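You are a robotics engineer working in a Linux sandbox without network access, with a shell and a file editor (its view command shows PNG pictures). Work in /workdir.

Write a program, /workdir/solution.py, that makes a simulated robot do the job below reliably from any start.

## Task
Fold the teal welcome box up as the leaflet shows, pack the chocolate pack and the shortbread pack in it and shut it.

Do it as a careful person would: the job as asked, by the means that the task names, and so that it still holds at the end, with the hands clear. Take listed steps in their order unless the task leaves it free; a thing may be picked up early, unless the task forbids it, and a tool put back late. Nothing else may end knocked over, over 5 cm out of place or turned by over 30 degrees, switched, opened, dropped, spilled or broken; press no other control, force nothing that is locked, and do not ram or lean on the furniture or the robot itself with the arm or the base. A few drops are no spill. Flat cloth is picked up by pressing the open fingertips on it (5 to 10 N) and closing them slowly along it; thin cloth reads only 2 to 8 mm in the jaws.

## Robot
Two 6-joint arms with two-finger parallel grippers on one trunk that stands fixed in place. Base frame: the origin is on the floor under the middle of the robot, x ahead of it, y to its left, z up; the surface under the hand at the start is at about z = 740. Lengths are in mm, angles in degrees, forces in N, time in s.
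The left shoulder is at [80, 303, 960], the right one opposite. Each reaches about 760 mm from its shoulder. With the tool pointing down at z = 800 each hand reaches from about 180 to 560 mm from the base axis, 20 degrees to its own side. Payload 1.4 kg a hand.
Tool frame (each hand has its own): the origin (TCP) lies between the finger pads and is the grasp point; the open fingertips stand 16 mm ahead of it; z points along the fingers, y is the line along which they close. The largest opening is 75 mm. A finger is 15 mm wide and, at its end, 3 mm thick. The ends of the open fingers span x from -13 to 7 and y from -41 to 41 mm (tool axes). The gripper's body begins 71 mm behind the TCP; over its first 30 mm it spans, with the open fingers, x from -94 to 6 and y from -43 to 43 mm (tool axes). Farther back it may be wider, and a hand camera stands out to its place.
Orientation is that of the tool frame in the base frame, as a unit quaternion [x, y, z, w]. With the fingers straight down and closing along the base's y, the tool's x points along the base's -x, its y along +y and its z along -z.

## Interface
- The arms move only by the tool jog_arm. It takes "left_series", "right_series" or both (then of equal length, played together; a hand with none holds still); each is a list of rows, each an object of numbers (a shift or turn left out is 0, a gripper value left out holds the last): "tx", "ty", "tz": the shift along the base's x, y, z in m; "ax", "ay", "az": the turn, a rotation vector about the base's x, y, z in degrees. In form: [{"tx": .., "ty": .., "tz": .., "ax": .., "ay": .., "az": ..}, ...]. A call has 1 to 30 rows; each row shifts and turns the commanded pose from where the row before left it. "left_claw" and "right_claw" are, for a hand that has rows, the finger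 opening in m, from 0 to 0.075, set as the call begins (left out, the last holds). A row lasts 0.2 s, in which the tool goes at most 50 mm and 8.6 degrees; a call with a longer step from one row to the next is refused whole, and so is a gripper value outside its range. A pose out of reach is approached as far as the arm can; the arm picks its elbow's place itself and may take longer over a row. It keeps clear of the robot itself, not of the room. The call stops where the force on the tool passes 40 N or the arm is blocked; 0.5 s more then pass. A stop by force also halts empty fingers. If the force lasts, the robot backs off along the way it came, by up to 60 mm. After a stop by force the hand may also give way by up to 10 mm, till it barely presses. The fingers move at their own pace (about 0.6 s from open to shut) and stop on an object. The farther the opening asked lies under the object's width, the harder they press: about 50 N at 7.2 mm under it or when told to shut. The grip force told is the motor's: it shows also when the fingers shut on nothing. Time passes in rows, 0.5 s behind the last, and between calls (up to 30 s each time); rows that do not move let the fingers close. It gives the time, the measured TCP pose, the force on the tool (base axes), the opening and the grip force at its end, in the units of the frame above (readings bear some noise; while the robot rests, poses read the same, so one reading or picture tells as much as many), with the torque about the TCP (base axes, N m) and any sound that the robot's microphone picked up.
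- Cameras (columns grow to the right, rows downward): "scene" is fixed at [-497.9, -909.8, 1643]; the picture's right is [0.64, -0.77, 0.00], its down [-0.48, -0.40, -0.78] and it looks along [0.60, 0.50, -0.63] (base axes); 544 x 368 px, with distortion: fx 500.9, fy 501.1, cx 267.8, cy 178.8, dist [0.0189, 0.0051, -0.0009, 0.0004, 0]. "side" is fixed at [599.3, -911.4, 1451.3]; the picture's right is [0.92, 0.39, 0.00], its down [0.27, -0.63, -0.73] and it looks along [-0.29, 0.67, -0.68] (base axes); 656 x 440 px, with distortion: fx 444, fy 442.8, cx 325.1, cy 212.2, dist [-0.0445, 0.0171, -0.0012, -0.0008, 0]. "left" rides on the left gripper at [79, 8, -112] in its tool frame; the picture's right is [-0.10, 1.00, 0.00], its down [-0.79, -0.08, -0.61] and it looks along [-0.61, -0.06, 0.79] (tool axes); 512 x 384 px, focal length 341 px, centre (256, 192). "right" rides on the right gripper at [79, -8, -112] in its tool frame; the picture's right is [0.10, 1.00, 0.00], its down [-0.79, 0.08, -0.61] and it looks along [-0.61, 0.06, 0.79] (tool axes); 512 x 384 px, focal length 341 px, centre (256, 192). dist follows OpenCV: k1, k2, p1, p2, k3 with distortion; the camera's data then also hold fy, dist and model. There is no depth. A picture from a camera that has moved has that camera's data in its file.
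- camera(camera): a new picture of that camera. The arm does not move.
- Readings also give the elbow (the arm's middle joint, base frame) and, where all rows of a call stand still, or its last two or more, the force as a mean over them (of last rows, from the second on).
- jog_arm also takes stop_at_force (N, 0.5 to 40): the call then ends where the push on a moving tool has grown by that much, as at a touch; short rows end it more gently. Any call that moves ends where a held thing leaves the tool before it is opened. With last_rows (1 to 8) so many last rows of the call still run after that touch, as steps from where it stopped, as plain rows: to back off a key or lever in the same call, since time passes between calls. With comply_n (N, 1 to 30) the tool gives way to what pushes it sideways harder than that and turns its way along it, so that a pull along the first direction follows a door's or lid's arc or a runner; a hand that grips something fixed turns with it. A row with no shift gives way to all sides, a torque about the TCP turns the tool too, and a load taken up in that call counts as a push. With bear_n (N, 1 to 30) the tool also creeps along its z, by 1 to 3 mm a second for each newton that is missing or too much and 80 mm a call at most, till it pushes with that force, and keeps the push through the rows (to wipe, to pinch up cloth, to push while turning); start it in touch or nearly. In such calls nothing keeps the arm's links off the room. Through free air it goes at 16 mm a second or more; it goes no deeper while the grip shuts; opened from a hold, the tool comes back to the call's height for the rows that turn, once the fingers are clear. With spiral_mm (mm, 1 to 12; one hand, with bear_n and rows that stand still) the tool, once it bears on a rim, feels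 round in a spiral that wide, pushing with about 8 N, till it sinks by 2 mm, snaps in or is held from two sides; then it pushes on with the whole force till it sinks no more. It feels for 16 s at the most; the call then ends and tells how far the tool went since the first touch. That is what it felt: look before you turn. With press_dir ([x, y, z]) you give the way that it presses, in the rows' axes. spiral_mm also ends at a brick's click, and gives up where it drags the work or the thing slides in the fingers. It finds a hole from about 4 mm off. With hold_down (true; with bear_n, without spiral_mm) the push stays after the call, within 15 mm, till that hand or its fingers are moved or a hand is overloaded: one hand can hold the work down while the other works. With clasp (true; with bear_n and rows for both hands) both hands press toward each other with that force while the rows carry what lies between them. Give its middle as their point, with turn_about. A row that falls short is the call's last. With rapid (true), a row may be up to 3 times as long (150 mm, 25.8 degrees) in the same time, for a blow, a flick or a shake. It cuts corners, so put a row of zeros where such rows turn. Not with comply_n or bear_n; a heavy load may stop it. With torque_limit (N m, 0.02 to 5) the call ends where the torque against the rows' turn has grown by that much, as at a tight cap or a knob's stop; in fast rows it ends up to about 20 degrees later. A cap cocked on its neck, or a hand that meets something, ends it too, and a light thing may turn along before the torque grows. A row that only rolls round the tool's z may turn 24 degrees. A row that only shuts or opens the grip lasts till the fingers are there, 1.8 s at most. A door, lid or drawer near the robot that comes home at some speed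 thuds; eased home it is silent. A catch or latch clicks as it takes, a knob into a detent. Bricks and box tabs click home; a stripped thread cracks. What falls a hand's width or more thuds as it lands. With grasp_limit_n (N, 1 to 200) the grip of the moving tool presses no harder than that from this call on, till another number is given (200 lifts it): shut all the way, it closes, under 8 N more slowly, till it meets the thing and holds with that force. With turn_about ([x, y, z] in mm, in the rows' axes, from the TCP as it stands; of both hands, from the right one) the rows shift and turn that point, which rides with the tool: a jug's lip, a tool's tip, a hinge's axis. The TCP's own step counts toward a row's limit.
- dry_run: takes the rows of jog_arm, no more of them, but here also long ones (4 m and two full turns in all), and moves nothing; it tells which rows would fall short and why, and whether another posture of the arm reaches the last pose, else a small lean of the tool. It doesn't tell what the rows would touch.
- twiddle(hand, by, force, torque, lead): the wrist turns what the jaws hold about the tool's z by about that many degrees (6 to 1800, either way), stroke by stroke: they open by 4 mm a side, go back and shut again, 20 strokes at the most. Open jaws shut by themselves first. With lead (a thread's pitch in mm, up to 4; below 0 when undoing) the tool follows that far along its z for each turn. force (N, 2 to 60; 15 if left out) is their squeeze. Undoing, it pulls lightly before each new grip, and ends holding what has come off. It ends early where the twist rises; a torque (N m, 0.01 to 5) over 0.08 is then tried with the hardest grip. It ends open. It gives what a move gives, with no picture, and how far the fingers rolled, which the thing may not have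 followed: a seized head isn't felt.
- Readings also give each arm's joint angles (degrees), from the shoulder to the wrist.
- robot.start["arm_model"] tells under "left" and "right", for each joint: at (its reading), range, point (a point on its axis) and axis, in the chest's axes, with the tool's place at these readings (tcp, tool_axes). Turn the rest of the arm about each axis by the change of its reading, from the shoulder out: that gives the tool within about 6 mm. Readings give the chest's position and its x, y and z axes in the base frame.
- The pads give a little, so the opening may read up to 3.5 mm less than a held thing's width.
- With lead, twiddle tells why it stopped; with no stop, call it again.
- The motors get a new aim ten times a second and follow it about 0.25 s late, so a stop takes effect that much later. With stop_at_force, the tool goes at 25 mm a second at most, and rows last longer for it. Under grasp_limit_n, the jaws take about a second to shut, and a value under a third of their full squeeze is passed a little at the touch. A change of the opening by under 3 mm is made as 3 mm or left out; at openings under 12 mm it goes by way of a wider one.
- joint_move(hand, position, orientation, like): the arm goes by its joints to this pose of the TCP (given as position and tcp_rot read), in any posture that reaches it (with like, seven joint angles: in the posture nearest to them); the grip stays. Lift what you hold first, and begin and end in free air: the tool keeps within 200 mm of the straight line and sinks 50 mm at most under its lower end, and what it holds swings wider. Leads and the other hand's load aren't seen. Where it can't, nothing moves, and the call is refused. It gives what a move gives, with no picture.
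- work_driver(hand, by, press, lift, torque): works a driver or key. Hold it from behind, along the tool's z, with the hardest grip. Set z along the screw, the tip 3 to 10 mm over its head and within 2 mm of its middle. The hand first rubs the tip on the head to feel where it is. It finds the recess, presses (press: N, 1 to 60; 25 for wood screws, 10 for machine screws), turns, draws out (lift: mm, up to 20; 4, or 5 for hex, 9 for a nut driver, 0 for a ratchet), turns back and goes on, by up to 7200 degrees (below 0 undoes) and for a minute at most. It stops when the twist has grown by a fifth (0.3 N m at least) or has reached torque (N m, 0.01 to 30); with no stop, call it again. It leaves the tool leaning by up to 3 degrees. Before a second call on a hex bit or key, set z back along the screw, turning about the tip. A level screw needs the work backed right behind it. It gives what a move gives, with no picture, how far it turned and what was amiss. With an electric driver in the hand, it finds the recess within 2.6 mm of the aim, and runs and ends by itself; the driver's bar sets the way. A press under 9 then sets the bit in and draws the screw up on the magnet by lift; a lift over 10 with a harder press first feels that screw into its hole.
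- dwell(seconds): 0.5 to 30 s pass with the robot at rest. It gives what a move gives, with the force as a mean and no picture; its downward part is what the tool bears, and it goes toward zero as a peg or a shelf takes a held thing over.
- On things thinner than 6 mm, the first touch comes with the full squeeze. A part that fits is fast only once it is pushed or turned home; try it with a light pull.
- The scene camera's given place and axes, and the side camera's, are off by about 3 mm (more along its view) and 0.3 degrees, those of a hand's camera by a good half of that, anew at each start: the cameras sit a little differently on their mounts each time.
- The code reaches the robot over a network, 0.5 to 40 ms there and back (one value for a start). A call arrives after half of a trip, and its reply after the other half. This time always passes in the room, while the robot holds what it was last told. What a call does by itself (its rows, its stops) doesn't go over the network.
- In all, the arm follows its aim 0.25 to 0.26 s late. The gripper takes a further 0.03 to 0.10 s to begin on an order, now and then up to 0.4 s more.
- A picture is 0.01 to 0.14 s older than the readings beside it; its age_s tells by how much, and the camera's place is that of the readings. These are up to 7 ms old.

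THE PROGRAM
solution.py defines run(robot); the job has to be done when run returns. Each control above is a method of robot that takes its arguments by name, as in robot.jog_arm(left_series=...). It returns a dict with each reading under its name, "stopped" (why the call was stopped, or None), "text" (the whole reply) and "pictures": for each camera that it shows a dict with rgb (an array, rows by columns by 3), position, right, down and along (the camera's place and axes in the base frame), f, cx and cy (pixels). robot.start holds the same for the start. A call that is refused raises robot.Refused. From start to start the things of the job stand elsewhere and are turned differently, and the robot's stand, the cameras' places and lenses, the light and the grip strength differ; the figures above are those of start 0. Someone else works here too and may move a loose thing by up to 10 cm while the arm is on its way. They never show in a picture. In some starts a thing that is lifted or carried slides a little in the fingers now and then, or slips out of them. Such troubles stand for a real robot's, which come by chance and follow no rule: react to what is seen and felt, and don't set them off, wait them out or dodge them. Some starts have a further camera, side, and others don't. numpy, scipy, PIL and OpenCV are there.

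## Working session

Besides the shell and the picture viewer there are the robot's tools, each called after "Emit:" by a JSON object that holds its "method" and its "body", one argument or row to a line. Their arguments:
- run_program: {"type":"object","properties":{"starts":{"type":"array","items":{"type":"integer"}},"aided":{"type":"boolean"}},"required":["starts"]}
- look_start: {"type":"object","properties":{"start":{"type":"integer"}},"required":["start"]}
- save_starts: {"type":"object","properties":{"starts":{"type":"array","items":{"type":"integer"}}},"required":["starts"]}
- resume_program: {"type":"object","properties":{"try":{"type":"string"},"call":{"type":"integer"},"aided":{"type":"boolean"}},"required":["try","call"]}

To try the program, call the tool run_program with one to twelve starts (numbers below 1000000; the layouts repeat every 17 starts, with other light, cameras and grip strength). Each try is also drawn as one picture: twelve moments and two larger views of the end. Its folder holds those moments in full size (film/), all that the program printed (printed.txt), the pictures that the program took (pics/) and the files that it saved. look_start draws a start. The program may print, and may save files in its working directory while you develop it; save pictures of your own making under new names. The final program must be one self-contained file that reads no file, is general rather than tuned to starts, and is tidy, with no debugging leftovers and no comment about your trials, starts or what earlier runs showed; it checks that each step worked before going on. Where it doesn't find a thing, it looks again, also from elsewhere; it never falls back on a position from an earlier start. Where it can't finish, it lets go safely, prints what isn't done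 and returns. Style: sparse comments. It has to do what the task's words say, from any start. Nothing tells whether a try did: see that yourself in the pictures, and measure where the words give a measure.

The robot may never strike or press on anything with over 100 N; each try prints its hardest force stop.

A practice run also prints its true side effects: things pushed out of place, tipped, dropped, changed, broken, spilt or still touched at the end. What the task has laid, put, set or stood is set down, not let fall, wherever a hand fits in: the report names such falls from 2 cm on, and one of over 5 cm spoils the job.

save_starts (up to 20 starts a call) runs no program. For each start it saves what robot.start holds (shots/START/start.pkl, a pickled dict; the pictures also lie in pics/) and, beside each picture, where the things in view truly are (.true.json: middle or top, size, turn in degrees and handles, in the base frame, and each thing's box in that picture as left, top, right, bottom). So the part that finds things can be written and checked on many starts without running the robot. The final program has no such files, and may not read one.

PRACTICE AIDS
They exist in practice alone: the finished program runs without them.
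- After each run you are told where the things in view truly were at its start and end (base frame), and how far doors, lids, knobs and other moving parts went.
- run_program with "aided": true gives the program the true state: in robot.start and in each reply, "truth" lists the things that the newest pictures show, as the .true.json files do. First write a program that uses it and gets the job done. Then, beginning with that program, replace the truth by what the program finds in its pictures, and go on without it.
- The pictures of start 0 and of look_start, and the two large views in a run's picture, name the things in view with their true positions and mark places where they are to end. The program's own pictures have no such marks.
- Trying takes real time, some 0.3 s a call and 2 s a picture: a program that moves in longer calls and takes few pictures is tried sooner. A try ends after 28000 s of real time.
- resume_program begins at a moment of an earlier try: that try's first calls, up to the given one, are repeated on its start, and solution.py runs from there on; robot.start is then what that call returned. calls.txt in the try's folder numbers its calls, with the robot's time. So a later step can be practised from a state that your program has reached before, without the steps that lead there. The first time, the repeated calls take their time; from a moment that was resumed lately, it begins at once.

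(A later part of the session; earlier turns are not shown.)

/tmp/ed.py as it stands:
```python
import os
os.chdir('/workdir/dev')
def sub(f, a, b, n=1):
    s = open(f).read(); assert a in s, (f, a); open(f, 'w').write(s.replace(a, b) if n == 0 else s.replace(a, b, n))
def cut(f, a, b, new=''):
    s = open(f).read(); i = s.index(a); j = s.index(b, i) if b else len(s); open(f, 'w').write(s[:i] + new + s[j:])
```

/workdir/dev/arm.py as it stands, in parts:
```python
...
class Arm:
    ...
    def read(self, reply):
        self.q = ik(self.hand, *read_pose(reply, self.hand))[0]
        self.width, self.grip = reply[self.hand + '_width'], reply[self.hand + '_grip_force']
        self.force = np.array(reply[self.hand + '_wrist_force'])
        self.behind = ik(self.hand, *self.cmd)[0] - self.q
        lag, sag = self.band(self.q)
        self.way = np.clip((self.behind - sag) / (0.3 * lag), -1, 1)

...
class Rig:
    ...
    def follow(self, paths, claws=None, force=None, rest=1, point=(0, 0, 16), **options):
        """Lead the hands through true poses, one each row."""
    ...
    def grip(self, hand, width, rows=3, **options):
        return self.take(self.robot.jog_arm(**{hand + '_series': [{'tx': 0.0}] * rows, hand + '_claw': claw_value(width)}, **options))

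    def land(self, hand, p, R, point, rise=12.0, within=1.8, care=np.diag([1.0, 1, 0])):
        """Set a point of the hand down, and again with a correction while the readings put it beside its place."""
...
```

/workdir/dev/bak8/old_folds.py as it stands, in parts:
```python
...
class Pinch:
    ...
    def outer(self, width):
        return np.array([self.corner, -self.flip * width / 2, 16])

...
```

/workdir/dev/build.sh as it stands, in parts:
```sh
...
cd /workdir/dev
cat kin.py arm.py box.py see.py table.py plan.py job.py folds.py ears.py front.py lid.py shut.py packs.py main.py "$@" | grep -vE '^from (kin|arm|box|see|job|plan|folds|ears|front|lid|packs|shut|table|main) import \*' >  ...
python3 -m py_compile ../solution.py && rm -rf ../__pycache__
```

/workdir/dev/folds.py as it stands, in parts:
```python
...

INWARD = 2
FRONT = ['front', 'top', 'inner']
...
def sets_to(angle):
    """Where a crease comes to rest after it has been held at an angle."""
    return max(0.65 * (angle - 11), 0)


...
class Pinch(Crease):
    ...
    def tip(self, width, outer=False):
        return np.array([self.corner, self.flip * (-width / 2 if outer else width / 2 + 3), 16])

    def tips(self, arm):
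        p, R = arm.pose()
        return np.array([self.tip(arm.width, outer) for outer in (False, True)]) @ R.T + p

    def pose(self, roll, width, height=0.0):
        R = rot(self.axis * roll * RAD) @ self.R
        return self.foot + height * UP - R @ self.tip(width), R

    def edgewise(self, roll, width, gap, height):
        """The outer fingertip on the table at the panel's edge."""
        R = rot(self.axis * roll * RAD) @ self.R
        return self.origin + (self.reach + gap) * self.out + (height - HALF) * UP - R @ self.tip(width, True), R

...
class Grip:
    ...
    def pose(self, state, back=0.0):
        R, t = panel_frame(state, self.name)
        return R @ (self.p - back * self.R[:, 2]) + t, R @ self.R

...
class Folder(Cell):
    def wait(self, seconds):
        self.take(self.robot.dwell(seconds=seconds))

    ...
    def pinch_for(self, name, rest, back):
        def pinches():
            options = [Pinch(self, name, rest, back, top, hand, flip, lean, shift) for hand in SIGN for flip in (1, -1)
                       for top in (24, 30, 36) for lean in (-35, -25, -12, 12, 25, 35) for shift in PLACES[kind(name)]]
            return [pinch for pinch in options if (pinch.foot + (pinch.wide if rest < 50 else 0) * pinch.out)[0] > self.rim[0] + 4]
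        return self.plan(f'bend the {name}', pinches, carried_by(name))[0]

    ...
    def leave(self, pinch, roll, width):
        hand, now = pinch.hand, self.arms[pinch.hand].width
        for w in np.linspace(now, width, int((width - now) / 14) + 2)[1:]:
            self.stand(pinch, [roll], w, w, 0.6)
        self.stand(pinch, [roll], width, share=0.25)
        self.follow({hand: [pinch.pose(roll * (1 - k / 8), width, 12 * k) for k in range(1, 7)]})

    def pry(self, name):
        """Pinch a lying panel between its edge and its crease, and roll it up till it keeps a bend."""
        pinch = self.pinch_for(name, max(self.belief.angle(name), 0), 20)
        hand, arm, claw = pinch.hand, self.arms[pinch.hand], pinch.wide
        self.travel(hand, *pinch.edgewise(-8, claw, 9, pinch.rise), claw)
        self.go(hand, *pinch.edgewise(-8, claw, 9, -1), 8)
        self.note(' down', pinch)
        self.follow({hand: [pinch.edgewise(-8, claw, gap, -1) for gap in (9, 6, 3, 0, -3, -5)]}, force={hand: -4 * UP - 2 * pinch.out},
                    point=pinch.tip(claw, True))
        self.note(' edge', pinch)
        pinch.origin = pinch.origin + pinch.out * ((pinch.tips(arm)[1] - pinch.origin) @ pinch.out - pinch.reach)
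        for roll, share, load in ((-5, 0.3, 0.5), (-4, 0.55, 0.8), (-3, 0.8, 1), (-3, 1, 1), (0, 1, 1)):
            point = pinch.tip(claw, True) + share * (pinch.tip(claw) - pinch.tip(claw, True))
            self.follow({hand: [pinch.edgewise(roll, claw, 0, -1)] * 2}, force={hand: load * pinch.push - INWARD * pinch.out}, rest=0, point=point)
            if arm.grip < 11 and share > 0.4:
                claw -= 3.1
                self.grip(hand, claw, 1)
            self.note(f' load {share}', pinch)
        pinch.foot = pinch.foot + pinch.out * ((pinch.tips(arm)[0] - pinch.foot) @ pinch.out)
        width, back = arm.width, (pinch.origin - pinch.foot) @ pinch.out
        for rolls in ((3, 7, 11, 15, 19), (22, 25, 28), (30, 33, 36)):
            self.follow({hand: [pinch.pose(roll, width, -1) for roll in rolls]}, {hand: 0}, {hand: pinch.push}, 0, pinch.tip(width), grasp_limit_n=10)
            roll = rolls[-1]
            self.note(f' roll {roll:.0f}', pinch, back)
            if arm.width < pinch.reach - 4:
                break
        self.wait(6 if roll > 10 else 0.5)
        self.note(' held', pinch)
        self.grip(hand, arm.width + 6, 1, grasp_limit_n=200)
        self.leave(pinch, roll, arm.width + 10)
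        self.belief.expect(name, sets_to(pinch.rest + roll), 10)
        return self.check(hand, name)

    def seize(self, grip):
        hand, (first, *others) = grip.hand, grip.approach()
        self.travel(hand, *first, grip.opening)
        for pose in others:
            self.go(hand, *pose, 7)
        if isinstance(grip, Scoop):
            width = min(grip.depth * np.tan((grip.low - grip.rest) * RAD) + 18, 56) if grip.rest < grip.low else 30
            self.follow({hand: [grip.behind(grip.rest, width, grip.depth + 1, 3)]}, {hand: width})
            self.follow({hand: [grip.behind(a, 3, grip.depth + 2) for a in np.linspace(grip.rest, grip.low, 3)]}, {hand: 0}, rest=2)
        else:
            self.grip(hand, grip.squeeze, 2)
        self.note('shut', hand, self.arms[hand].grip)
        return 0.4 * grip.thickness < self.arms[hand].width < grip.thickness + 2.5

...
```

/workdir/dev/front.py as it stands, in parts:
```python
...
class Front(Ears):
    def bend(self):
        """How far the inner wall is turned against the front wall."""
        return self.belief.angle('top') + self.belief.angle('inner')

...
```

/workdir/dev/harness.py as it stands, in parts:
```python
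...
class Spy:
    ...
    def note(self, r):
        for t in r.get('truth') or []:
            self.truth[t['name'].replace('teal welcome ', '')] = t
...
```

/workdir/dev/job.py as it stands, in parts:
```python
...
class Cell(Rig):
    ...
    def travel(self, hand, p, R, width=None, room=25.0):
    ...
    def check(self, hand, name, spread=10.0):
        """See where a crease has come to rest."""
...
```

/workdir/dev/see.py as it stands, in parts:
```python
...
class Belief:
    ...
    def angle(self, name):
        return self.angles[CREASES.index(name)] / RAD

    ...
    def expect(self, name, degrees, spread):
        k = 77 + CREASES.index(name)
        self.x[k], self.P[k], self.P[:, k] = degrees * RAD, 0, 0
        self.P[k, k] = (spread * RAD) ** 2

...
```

```bash
cd /workdir/dev; cat > /tmp/e.py <<'E'
exec(open('/tmp/ed.py').read())
cut('folds.py', '''    def pry(self, name):''', '''    def seize''', '''    def pry(self, name):
        """Pinch a lying panel between its edge and its crease, and roll it up till it keeps a bend."""
        pinch = self.pinch_for(name, max(self.belief.angle(name), 0), BACK)
        hand, arm, claw = pinch.hand, self.arms[pinch.hand], pinch.wide
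        self.travel(hand, *pinch.edgewise(-7, claw, 6, pinch.rise), claw)
        self.land(hand, *pinch.edgewise(-7, claw, 6, 0), pinch.tip(claw, True), care=np.outer(pinch.out, pinch.out))
        self.note(' down', pinch)
        for roll, share, load in ((-6, 0, 0.2), (-5, 0.3, 0.5), (-4, 0.55, 0.8), (-4, 0.7, 1), (-4, 0.85, 1), (-4, 0.85, 1), (-3, 1, 1), (-2, 1, 1), (-2, 1, 1)):
            point = pinch.tip(claw, True) + share * (pinch.tip(claw) - pinch.tip(claw, True))
            if share < 1 and arm.grip > 9:
                continue
            self.follow({hand: [pinch.edgewise(roll, claw, 0, -1)] * 2}, force={hand: load * pinch.push - INWARD * pinch.out}, rest=0, point=point)
            if arm.grip < 9 and share > 0.6:
                claw -= 3.1
                self.grip(hand, claw, 1)
            self.note(f' load {share}', pinch)
            if arm.grip > 9 and share == 1:
                break
        pinch.foot = pinch.foot + pinch.out * ((pinch.tips(arm)[0] - pinch.foot) @ pinch.out)
        width, back = arm.width, (pinch.origin - pinch.foot) @ pinch.out
        for rolls in ((2, 6, 10, 14, 18, 22), (26, 30, 33, 36)):
            self.follow({hand: [pinch.pose(roll, width, -1) for roll in rolls]}, None, {hand: pinch.push - INWARD * pinch.out}, 0, pinch.tip(width))
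            roll = rolls[-1]
            self.note(f' roll {roll:.0f}', pinch, round(back))
            if arm.grip < 1:
                break
        self.wait(6 if arm.grip > 1 else 0.5)
        self.note(' held', pinch)
        pinch.foot = pinch.foot + pinch.out * ((pinch.tips(arm)[0] - pinch.foot) @ pinch.out)
        self.leave(pinch, roll, claw + 14)
        self.belief.expect(name, sets_to(pinch.rest + roll), 10)
        return self.check(hand, name)

''')
sub('folds.py', 'INWARD = 2', 'INWARD, BACK = 6, 17')
E
python3 /tmp/e.py; ./X 069_start4/ck_142.pkl "J.pry('side-')"
```

```text
(no output)
```

Emit:
{"method": "resume_program", "body": {
  "try": "069_start4",
  "call": 142,
  "aided": true
}}

```text
start 4: the program ran to its end; ended at 291 s after 23 calls; force stops 0; side effects: none; picture: runs/073_start4/film.png
truly, at the start (base frame, mm): teal welcome box middle [427.0, -196.0, 741.0], turned -169.0 degrees; chocolate pack middle [655.0, 51.0, 749.0], turned -86.0 degrees; teal welcome box inside top [427.0, -198.0, 743.0], turned -169.0 degrees; shortbread pack middle [401.0, 183.0, 750.0], turned -120.0 degrees; teal welcome box right side middle [313.0, -218.0, 741.0], turned to 0.0 degrees (shut 90.0, open 0.0); teal welcome box right back ear middle [332.0, -322.0, 741.0], turned to 0.0 degrees (shut 90.0, open 0.0); teal welcome box right front ear middle [293.0, -112.0, 741.0], turned to -0.0 degrees (shut 90.0, open 0.0); teal welcome box back wall middle [446.0, -301.0, 741.0], turned to -0.0 degrees (shut 90.0, open 0.0); teal welcome box front wall middle [407.0, -92.0, 741.0], turned to -0.0 degrees (shut 90.0, open 0.0); teal welcome box wall top middle [402.0, -65.0, 741.0], turned to -0.0 degrees (shut 90.0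, open 0.0); teal welcome box inner wall middle [397.0, -38.0, 741.0], turned to 0.0 degrees (shut 90.0, open 0.0); teal welcome box right lid wing middle [361.0, -423.0, 741.0], turned to 0.0 degrees (shut 90.0, open 0.0); teal welcome box left side middle [541.0, -175.0, 741.0], turned to 0.0 degrees (shut 90.0, open 0.0); teal welcome box lid middle [465.0, -400.0, 741.0], turned to 0.0 degrees (shut 90.0, open 0.0); teal welcome box left back ear middle [560.0, -279.0, 741.0], turned to 0.0 degrees (shut 90.0, open 0.0); teal welcome box left front ear middle [521.0, -70.0, 741.0], turned to -0.0 degrees (shut 90.0, open 0.0)
truly, at the end (base frame, mm): teal welcome box middle [370.0, -21.0, 741.0], turned -179.0 degrees; chocolate pack middle [488.0, 335.0, 749.0], turned 0.0 degrees; teal welcome box inside top [370.0, -22.0, 743.0], turned -179.0 degrees; shortbread pack middle [346.0, 335.0, 750.0], turned 180.0 degrees; teal welcome box left back ear middle [487.0, -125.0, 745.0], turned to 0.4 degrees (shut 90.0, open 0.0); teal welcome box back wall middle [371.0, -127.0, 742.0], turned to 0.0 degrees (shut 90.0, open 0.0); teal welcome box left side middle [486.0, -19.0, 745.0], turned to 8.7 degrees (shut 90.0, open 0.0); teal welcome box left lid wing middle [478.0, -230.0, 742.0], turned to 0.3 degrees (shut 90.0, open 0.0); teal welcome box lid middle [372.0, -228.0, 741.0], turned to -0.0 degrees (shut 90.0, open 0.0); teal welcome box right back ear middle [255.0, -128.0, 742.0], turned to 0.2 degrees (shut 90.0, open 0.0); teal welcome box right lid wing middle [267.0, -232.0, 742.0], turned to 0.1 degrees (shut 90.0, open 0.0); teal welcome box right side middle [254.0, -22.0, 742.0], turned to 0.3 degrees (shut 90.0, open 0.0); teal welcome box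 left front ear middle [485.0, 88.0, 745.0], turned to 0.1 degrees (shut 90.0, open 0.0); teal welcome box front wall middle [369.0, 86.0, 742.0], turned to 0.1 degrees (shut 90.0, open 0.0); teal welcome box lid flap middle [373.0, -324.0, 742.0], turned to 0.2 degrees (shut 90.0, open 0.0); teal welcome box wall top middle [369.0, 113.0, 742.0], turned to 1.1 degrees (shut 90.0, open 0.0)
truly, parts that move: teal welcome box right side turns from 90 (shut) to 0 (open) degrees: 0 at the start, 0 to 0.3 on the way, 0.3 at the end; teal welcome box right back ear turns from 90 (shut) to 0 (open) degrees: 0 at the start, 0 to 0.2 on the way, 0.2 at the end; teal welcome box right front ear turns from 90 (shut) to 0 (open) degrees: -0 at the start, -0 to 0.1 on the way, 0.1 at the end; teal welcome box back wall turns from 90 (shut) to 0 (open) degrees: -0 at the start, -0 to 0.2 on the way, 0 at the end; teal welcome box front wall turns from 90 (shut) to 0 (open) degrees: -0 at the start, -0 to 0.1 on the way, 0.1 at the end; teal welcome box wall top turns from 90 (shut) to 0 (open) degrees: -0 at the start, -0 to 1.2 on the way, 1.1 at the end; teal welcome box inner wall turns from 90 (shut) to 0 (open) degrees: 0 at the start, 0 to 0 on the way, 0 at the end; teal welcome box right lid wing turns from 90 (shut) to 0 (open) degrees: 0 at the start, 0 to 0.1 on the way, 0.1 at the end
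```

```bash
cd /workdir/dev; ./G 073_start4 220
```

```text
142 bend the side- ('right', 1, -12, 35, 36, 17) None 0.96 372,-21 y-179 
145 down in -17.8 9.5 out 53.7 0.8 w 69.0 g 0.1 F 7 372,-21 y-179 
146 load 0 in -21.8 6.9 out 50.1 -0.9 w 69.3 g 1.9 F 11 372,-21 y-179 
147 load 0.3 in -24.1 2.8 out 47.9 -3.8 w 69.3 g 1.3 F 15 372,-21 y-179 
148 load 0.55 in -24.3 -0.1 out 47.5 -5.2 w 69.0 g 0.7 F 20 372,-21 y-179 
150 load 0.7 in -22.2 -2.1 out 47.4 -6.2 w 66.7 g 3.2 F 24 373,-21 y-179 
152 load 0.85 in -17.5 -0.3 out 49.5 -4.0 w 64.1 g 3.6 F 20 374,-21 y-179 
154 load 0.85 in -16.9 -0.6 out 46.3 -4.6 w 60.3 g 0.4 F 20 371,-21 y-179 
156 load 1 in -17.7 -2.3 out 45.2 -5.5 w 60.0 g 13.7 F 24 371,-21 y-179 
157 roll 22 in -21.5 -2.4 out 35.6 19.3 w 58.0 g 4.0 F 19 18 371,-21 y-179 side-=30
158 roll 36 in -21.5 -3.5 out 27.0 30.6 w 56.3 g 0.0 F 18 18 371,-21 y-179 side-=9
159 held in -21.2 -3.5 out 27.1 30.9 w 56.3 g 0.0 F 17 371,-21 y-179 
 seen side- 8 true 9 in 2
cpu 2 calls 165 time 290.6
```

```bash
cd /workdir/dev; cat > /tmp/e.py <<'E'
exec(open('/tmp/ed.py').read())
sub('folds.py', '''        for rolls in ((2, 6, 10, 14, 18, 22), (26, 30, 33, 36)):
            self.follow({hand: [pinch.pose(roll, width, -1) for roll in rolls]}, None,''', '''        for rolls in ((2, 6, 10, 14, 17), (20, 23, 26), (29, 31), (34, 36)):
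            claw -= 3.1 * (arm.grip < 9)
            self.follow({hand: [pinch.pose(roll, width, -1) for roll in rolls]}, {hand: claw},''')
sub('folds.py', 'INWARD, BACK = 6, 17', 'INWARD, BACK = 5, 14')
E
python3 /tmp/e.py; ./X 069_start4/ck_142.pkl "J.pry('side-')"
```

```text
(no output)
```

Emit:
{"method": "resume_program", "body": {
  "try": "069_start4",
  "call": 142,
  "aided": true
}}

```text
start 4: the program ran to its end; ended at 289 s after 23 calls; force stops 0; side effects: none; picture: runs/074_start4/film.png
truly, at the start (base frame, mm): teal welcome box middle [427.0, -196.0, 741.0], turned -169.0 degrees; chocolate pack middle [655.0, 51.0, 749.0], turned -86.0 degrees; teal welcome box inside top [427.0, -198.0, 743.0], turned -169.0 degrees; shortbread pack middle [401.0, 183.0, 750.0], turned -120.0 degrees; teal welcome box right side middle [313.0, -218.0, 741.0], turned to 0.0 degrees (shut 90.0, open 0.0); teal welcome box right back ear middle [332.0, -322.0, 741.0], turned to 0.0 degrees (shut 90.0, open 0.0); teal welcome box right front ear middle [293.0, -112.0, 741.0], turned to -0.0 degrees (shut 90.0, open 0.0); teal welcome box back wall middle [446.0, -301.0, 741.0], turned to -0.0 degrees (shut 90.0, open 0.0); teal welcome box front wall middle [407.0, -92.0, 741.0], turned to -0.0 degrees (shut 90.0, open 0.0); teal welcome box wall top middle [402.0, -65.0, 741.0], turned to -0.0 degrees (shut 90.0, open 0.0); teal welcome box inner wall middle [397.0, -38.0, 741.0], turned to 0.0 degrees (shut 90.0, open 0.0); teal welcome box right lid wing middle [361.0, -423.0, 741.0], turned to 0.0 degrees (shut 90.0, open 0.0); teal welcome box left side middle [541.0, -175.0, 741.0], turned to 0.0 degrees (shut 90.0, open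 0.0); teal welcome box lid middle [465.0, -400.0, 741.0], turned to 0.0 degrees (shut 90.0, open 0.0); teal welcome box left back ear middle [560.0, -279.0, 741.0], turned to 0.0 degrees (shut 90.0, open 0.0); teal welcome box left front ear middle [521.0, -70.0, 741.0], turned to -0.0 degrees (shut 90.0, open 0.0)
truly, at the end (base frame, mm): teal welcome box middle [370.0, -21.0, 741.0], turned -179.0 degrees; chocolate pack middle [488.0, 335.0, 749.0], turned 0.0 degrees; teal welcome box inside top [370.0, -23.0, 743.0], turned -179.0 degrees; shortbread pack middle [346.0, 335.0, 750.0], turned 180.0 degrees; teal welcome box left back ear middle [487.0, -125.0, 744.0], turned to 0.4 degrees (shut 90.0, open 0.0); teal welcome box back wall middle [371.0, -127.0, 742.0], turned to 0.0 degrees (shut 90.0, open 0.0); teal welcome box left side middle [486.0, -19.0, 744.0], turned to 5.5 degrees (shut 90.0, open 0.0); teal welcome box left lid wing middle [479.0, -230.0, 742.0], turned to 0.3 degrees (shut 90.0, open 0.0); teal welcome box lid middle [373.0, -228.0, 742.0], turned to -0.0 degrees (shut 90.0, open 0.0); teal welcome box right back ear middle [255.0, -129.0, 742.0], turned to 0.2 degrees (shut 90.0, open 0.0); teal welcome box right lid wing middle [267.0, -233.0, 742.0], turned to 0.1 degrees (shut 90.0, open 0.0); teal welcome box right side middle [254.0, -23.0, 742.0], turned to 0.3 degrees (shut 90.0, open 0.0); teal welcome box left front ear middle [484.0, 88.0, 744.0], turned to 0.0 degrees (shut 90.0, open 0.0); teal welcome box front wall middle [368.0, 85.0, 742.0], turned to 0.2 degrees (shut 90.0, open 0.0); teal welcome box lid flap middle [374.0, -325.0, 742.0], turned to 0.2 degrees (shut 90.0, open 0.0); teal welcome box wall top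 middle [368.0, 113.0, 742.0], turned to 1.0 degrees (shut 90.0, open 0.0)
truly, parts that move: teal welcome box right side turns from 90 (shut) to 0 (open) degrees: 0 at the start, 0 to 0.3 on the way, 0.3 at the end; teal welcome box right back ear turns from 90 (shut) to 0 (open) degrees: 0 at the start, 0 to 0.2 on the way, 0.2 at the end; teal welcome box right front ear turns from 90 (shut) to 0 (open) degrees: -0 at the start, -0 to 0.1 on the way, 0.1 at the end; teal welcome box back wall turns from 90 (shut) to 0 (open) degrees: -0 at the start, -0 to 0.2 on the way, 0 at the end; teal welcome box front wall turns from 90 (shut) to 0 (open) degrees: -0 at the start, -0 to 0.2 on the way, 0.2 at the end; teal welcome box wall top turns from 90 (shut) to 0 (open) degrees: -0 at the start, -0 to 1.2 on the way, 1 at the end; teal welcome box inner wall turns from 90 (shut) to 0 (open) degrees: 0 at the start, 0 to 0 on the way, 0 at the end; teal welcome box right lid wing turns from 90 (shut) to 0 (open) degrees: 0 at the start, 0 to 0.1 on the way, 0.1 at the end
```

```bash
cd /workdir/dev; ./G 074_start4 220
```

```text
142 bend the side- ('right', 1, -12, 35, 36, 14) None 0.91 372,-21 y-179 
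145 down in -13.8 8.9 out 54.5 0.7 w 65.8 g 0.0 F 5 372,-21 y-179 
146 load 0 in -17.5 6.3 out 51.5 -0.8 w 66.4 g 1.6 F 10 372,-21 y-179 
147 load 0.3 in -19.7 2.3 out 49.1 -3.7 w 66.1 g 0.6 F 15 372,-21 y-179 
148 load 0.55 in -19.9 -0.3 out 49.1 -5.0 w 66.1 g 0.5 F 20 372,-21 y-179 
150 load 0.7 in -17.9 -1.7 out 48.5 -5.6 w 63.5 g 3.0 F 23 373,-21 y-179 
152 load 0.85 in -14.1 -0.2 out 49.7 -3.7 w 60.9 g 2.8 F 20 374,-21 y-179 
154 load 0.85 in -10.6 -0.3 out 49.7 -3.7 w 57.4 g 5.3 F 20 373,-21 y-179 
156 load 1 in -11.8 -2.2 out 48.0 -5.1 w 56.8 g 15.6 F 23 373,-21 y-179 
157 roll 17 in -15.1 -2.3 out 41.0 13.8 w 55.4 g 8.7 F 21 12 373,-21 y-179 side-=23
158 roll 26 in -13.3 -2.8 out 34.5 19.3 w 49.6 g 0.0 F 18 12 370,-21 y-179 side-=6
159 held in -13.1 -2.8 out 34.6 19.4 w 49.6 g 0.0 F 18 370,-21 y-179 
 seen side- 5 true 6 in 2
cpu 1 calls 165 time 289.4
```

```bash
cd /workdir/dev; ls; wc -l *.py; cat build.sh; cat X; cat G
```

```text
G
L
M
X
a1.py
a10.py
a11.py
a12.py
a2.py
a3.py
a4.py
a5.py
a6.py
a7.py
a8.py
a9.py
arm.py
bak7
bak8
box.py
box0.py
build.sh
e1.py
e2.py
e3.py
ears.py
f1.py
folds.py
front.py
geo.py
harness.py
job.py
k0.py
kin.py
leaflets.pkl
lid.py
lift.py
main.py
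mock.py
o1.py
o2.py
o3.py
off.py
old_box.py
old_ears6.py
old_folds.py
old_folds2.py
old_folds3.py
old_folds4.py
old_folds5.py
old_folds6.py
old_front6.py
old_see.py
old_shut1.py
packs.py
plan.py
pry.py
rect.py
see.py
sheet.py
shut.py
t1.py
t2.py
table.py
tr.py
vt.py
vt2.py
x0.py
x1.py
x10.py
x11.py
x12.py
x13.py
x14.py
x15.py
x16.py
x17.py
x18.py
x2.py
x20.py
x21.py
x22.py
x3.py
x4.py
x5.py
x6.py
x7.py
x8.py
x9.py
xb.py
xx.py
    23 a1.py
    13 a10.py
    16 a11.py
    16 a12.py
    24 a2.py
    28 a3.py
    26 a4.py
    24 a5.py
    17 a6.py
    25 a7.py
    12 a8.py
    10 a9.py
   296 arm.py
   125 box.py
    68 box0.py
    44 e1.py
    47 e2.py
    22 e3.py
    17 ears.py
    25 f1.py
   511 folds.py
   128 front.py
    43 geo.py
    72 harness.py
   188 job.py
    24 k0.py
    92 kin.py
    84 lid.py
    96 lift.py
   144 main.py
    45 mock.py
    14 o1.py
    12 o2.py
     7 o3.py
    16 off.py
    97 old_box.py
    98 old_ears6.py
   171 old_folds.py
   208 old_folds2.py
   361 old_folds3.py
   374 old_folds4.py
   309 old_folds5.py
   379 old_folds6.py
   125 old_front6.py
   307 old_see.py
   116 old_shut1.py
   171 packs.py
   112 plan.py
    81 pry.py
    49 rect.py
   399 see.py
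     8 sheet.py
   105 shut.py
    28 t1.py
    17 t2.py
   124 table.py
    11 tr.py
    30 vt.py
    23 vt2.py
    29 x0.py
    39 x1.py
    14 x10.py
     9 x11.py
    10 x12.py
     8 x13.py
     8 x14.py
    16 x15.py
    11 x16.py
     7 x17.py
    17 x18.py
    28 x2.py
     5 x20.py
     5 x21.py
     3 x22.py
    43 x3.py
    47 x4.py
    20 x5.py
    20 x6.py
    13 x7.py
    33 x8.py
    21 x9.py
    33 xb.py
     5 xx.py
  6501 total
#!/bin/bash
# usage: build.sh files...
cd /workdir/dev
cat kin.py arm.py box.py see.py table.py plan.py job.py folds.py ears.py front.py lid.py shut.py packs.py main.py "$@" | grep -vE '^from (kin|arm|box|see|job|plan|folds|ears|front|lid|packs|shut|table|main) import \*' > ../solution.py
python3 -m py_compile ../solution.py && rm -rf ../__pycache__
#!/bin/bash
# usage: X checkpoint 'python statements using J'
cd /workdir/dev
cat > xx.py <<F
def run(robot):
    J = resume(robot, '$1')
    def f():
        $2
    guarded(J, f)
F
./build.sh harness.py xb.py xx.py
#!/bin/bash
# usage: G folder width [grep -v pattern]
sed 's/ T \([0-9]*,-*[0-9]*\) y/ \1 y/; s/; the commanded.*//; s/np.float64//g; s/\(\.[0-9]\)[0-9]\{4,\}/\1/g; s/  */ /g; s/(the readings are from after the stop)//' /workdir/runs/$1/log.txt | grep -vE "${3:-^look| nip|checkpoint}" | cut -c1-${2:-150}
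```

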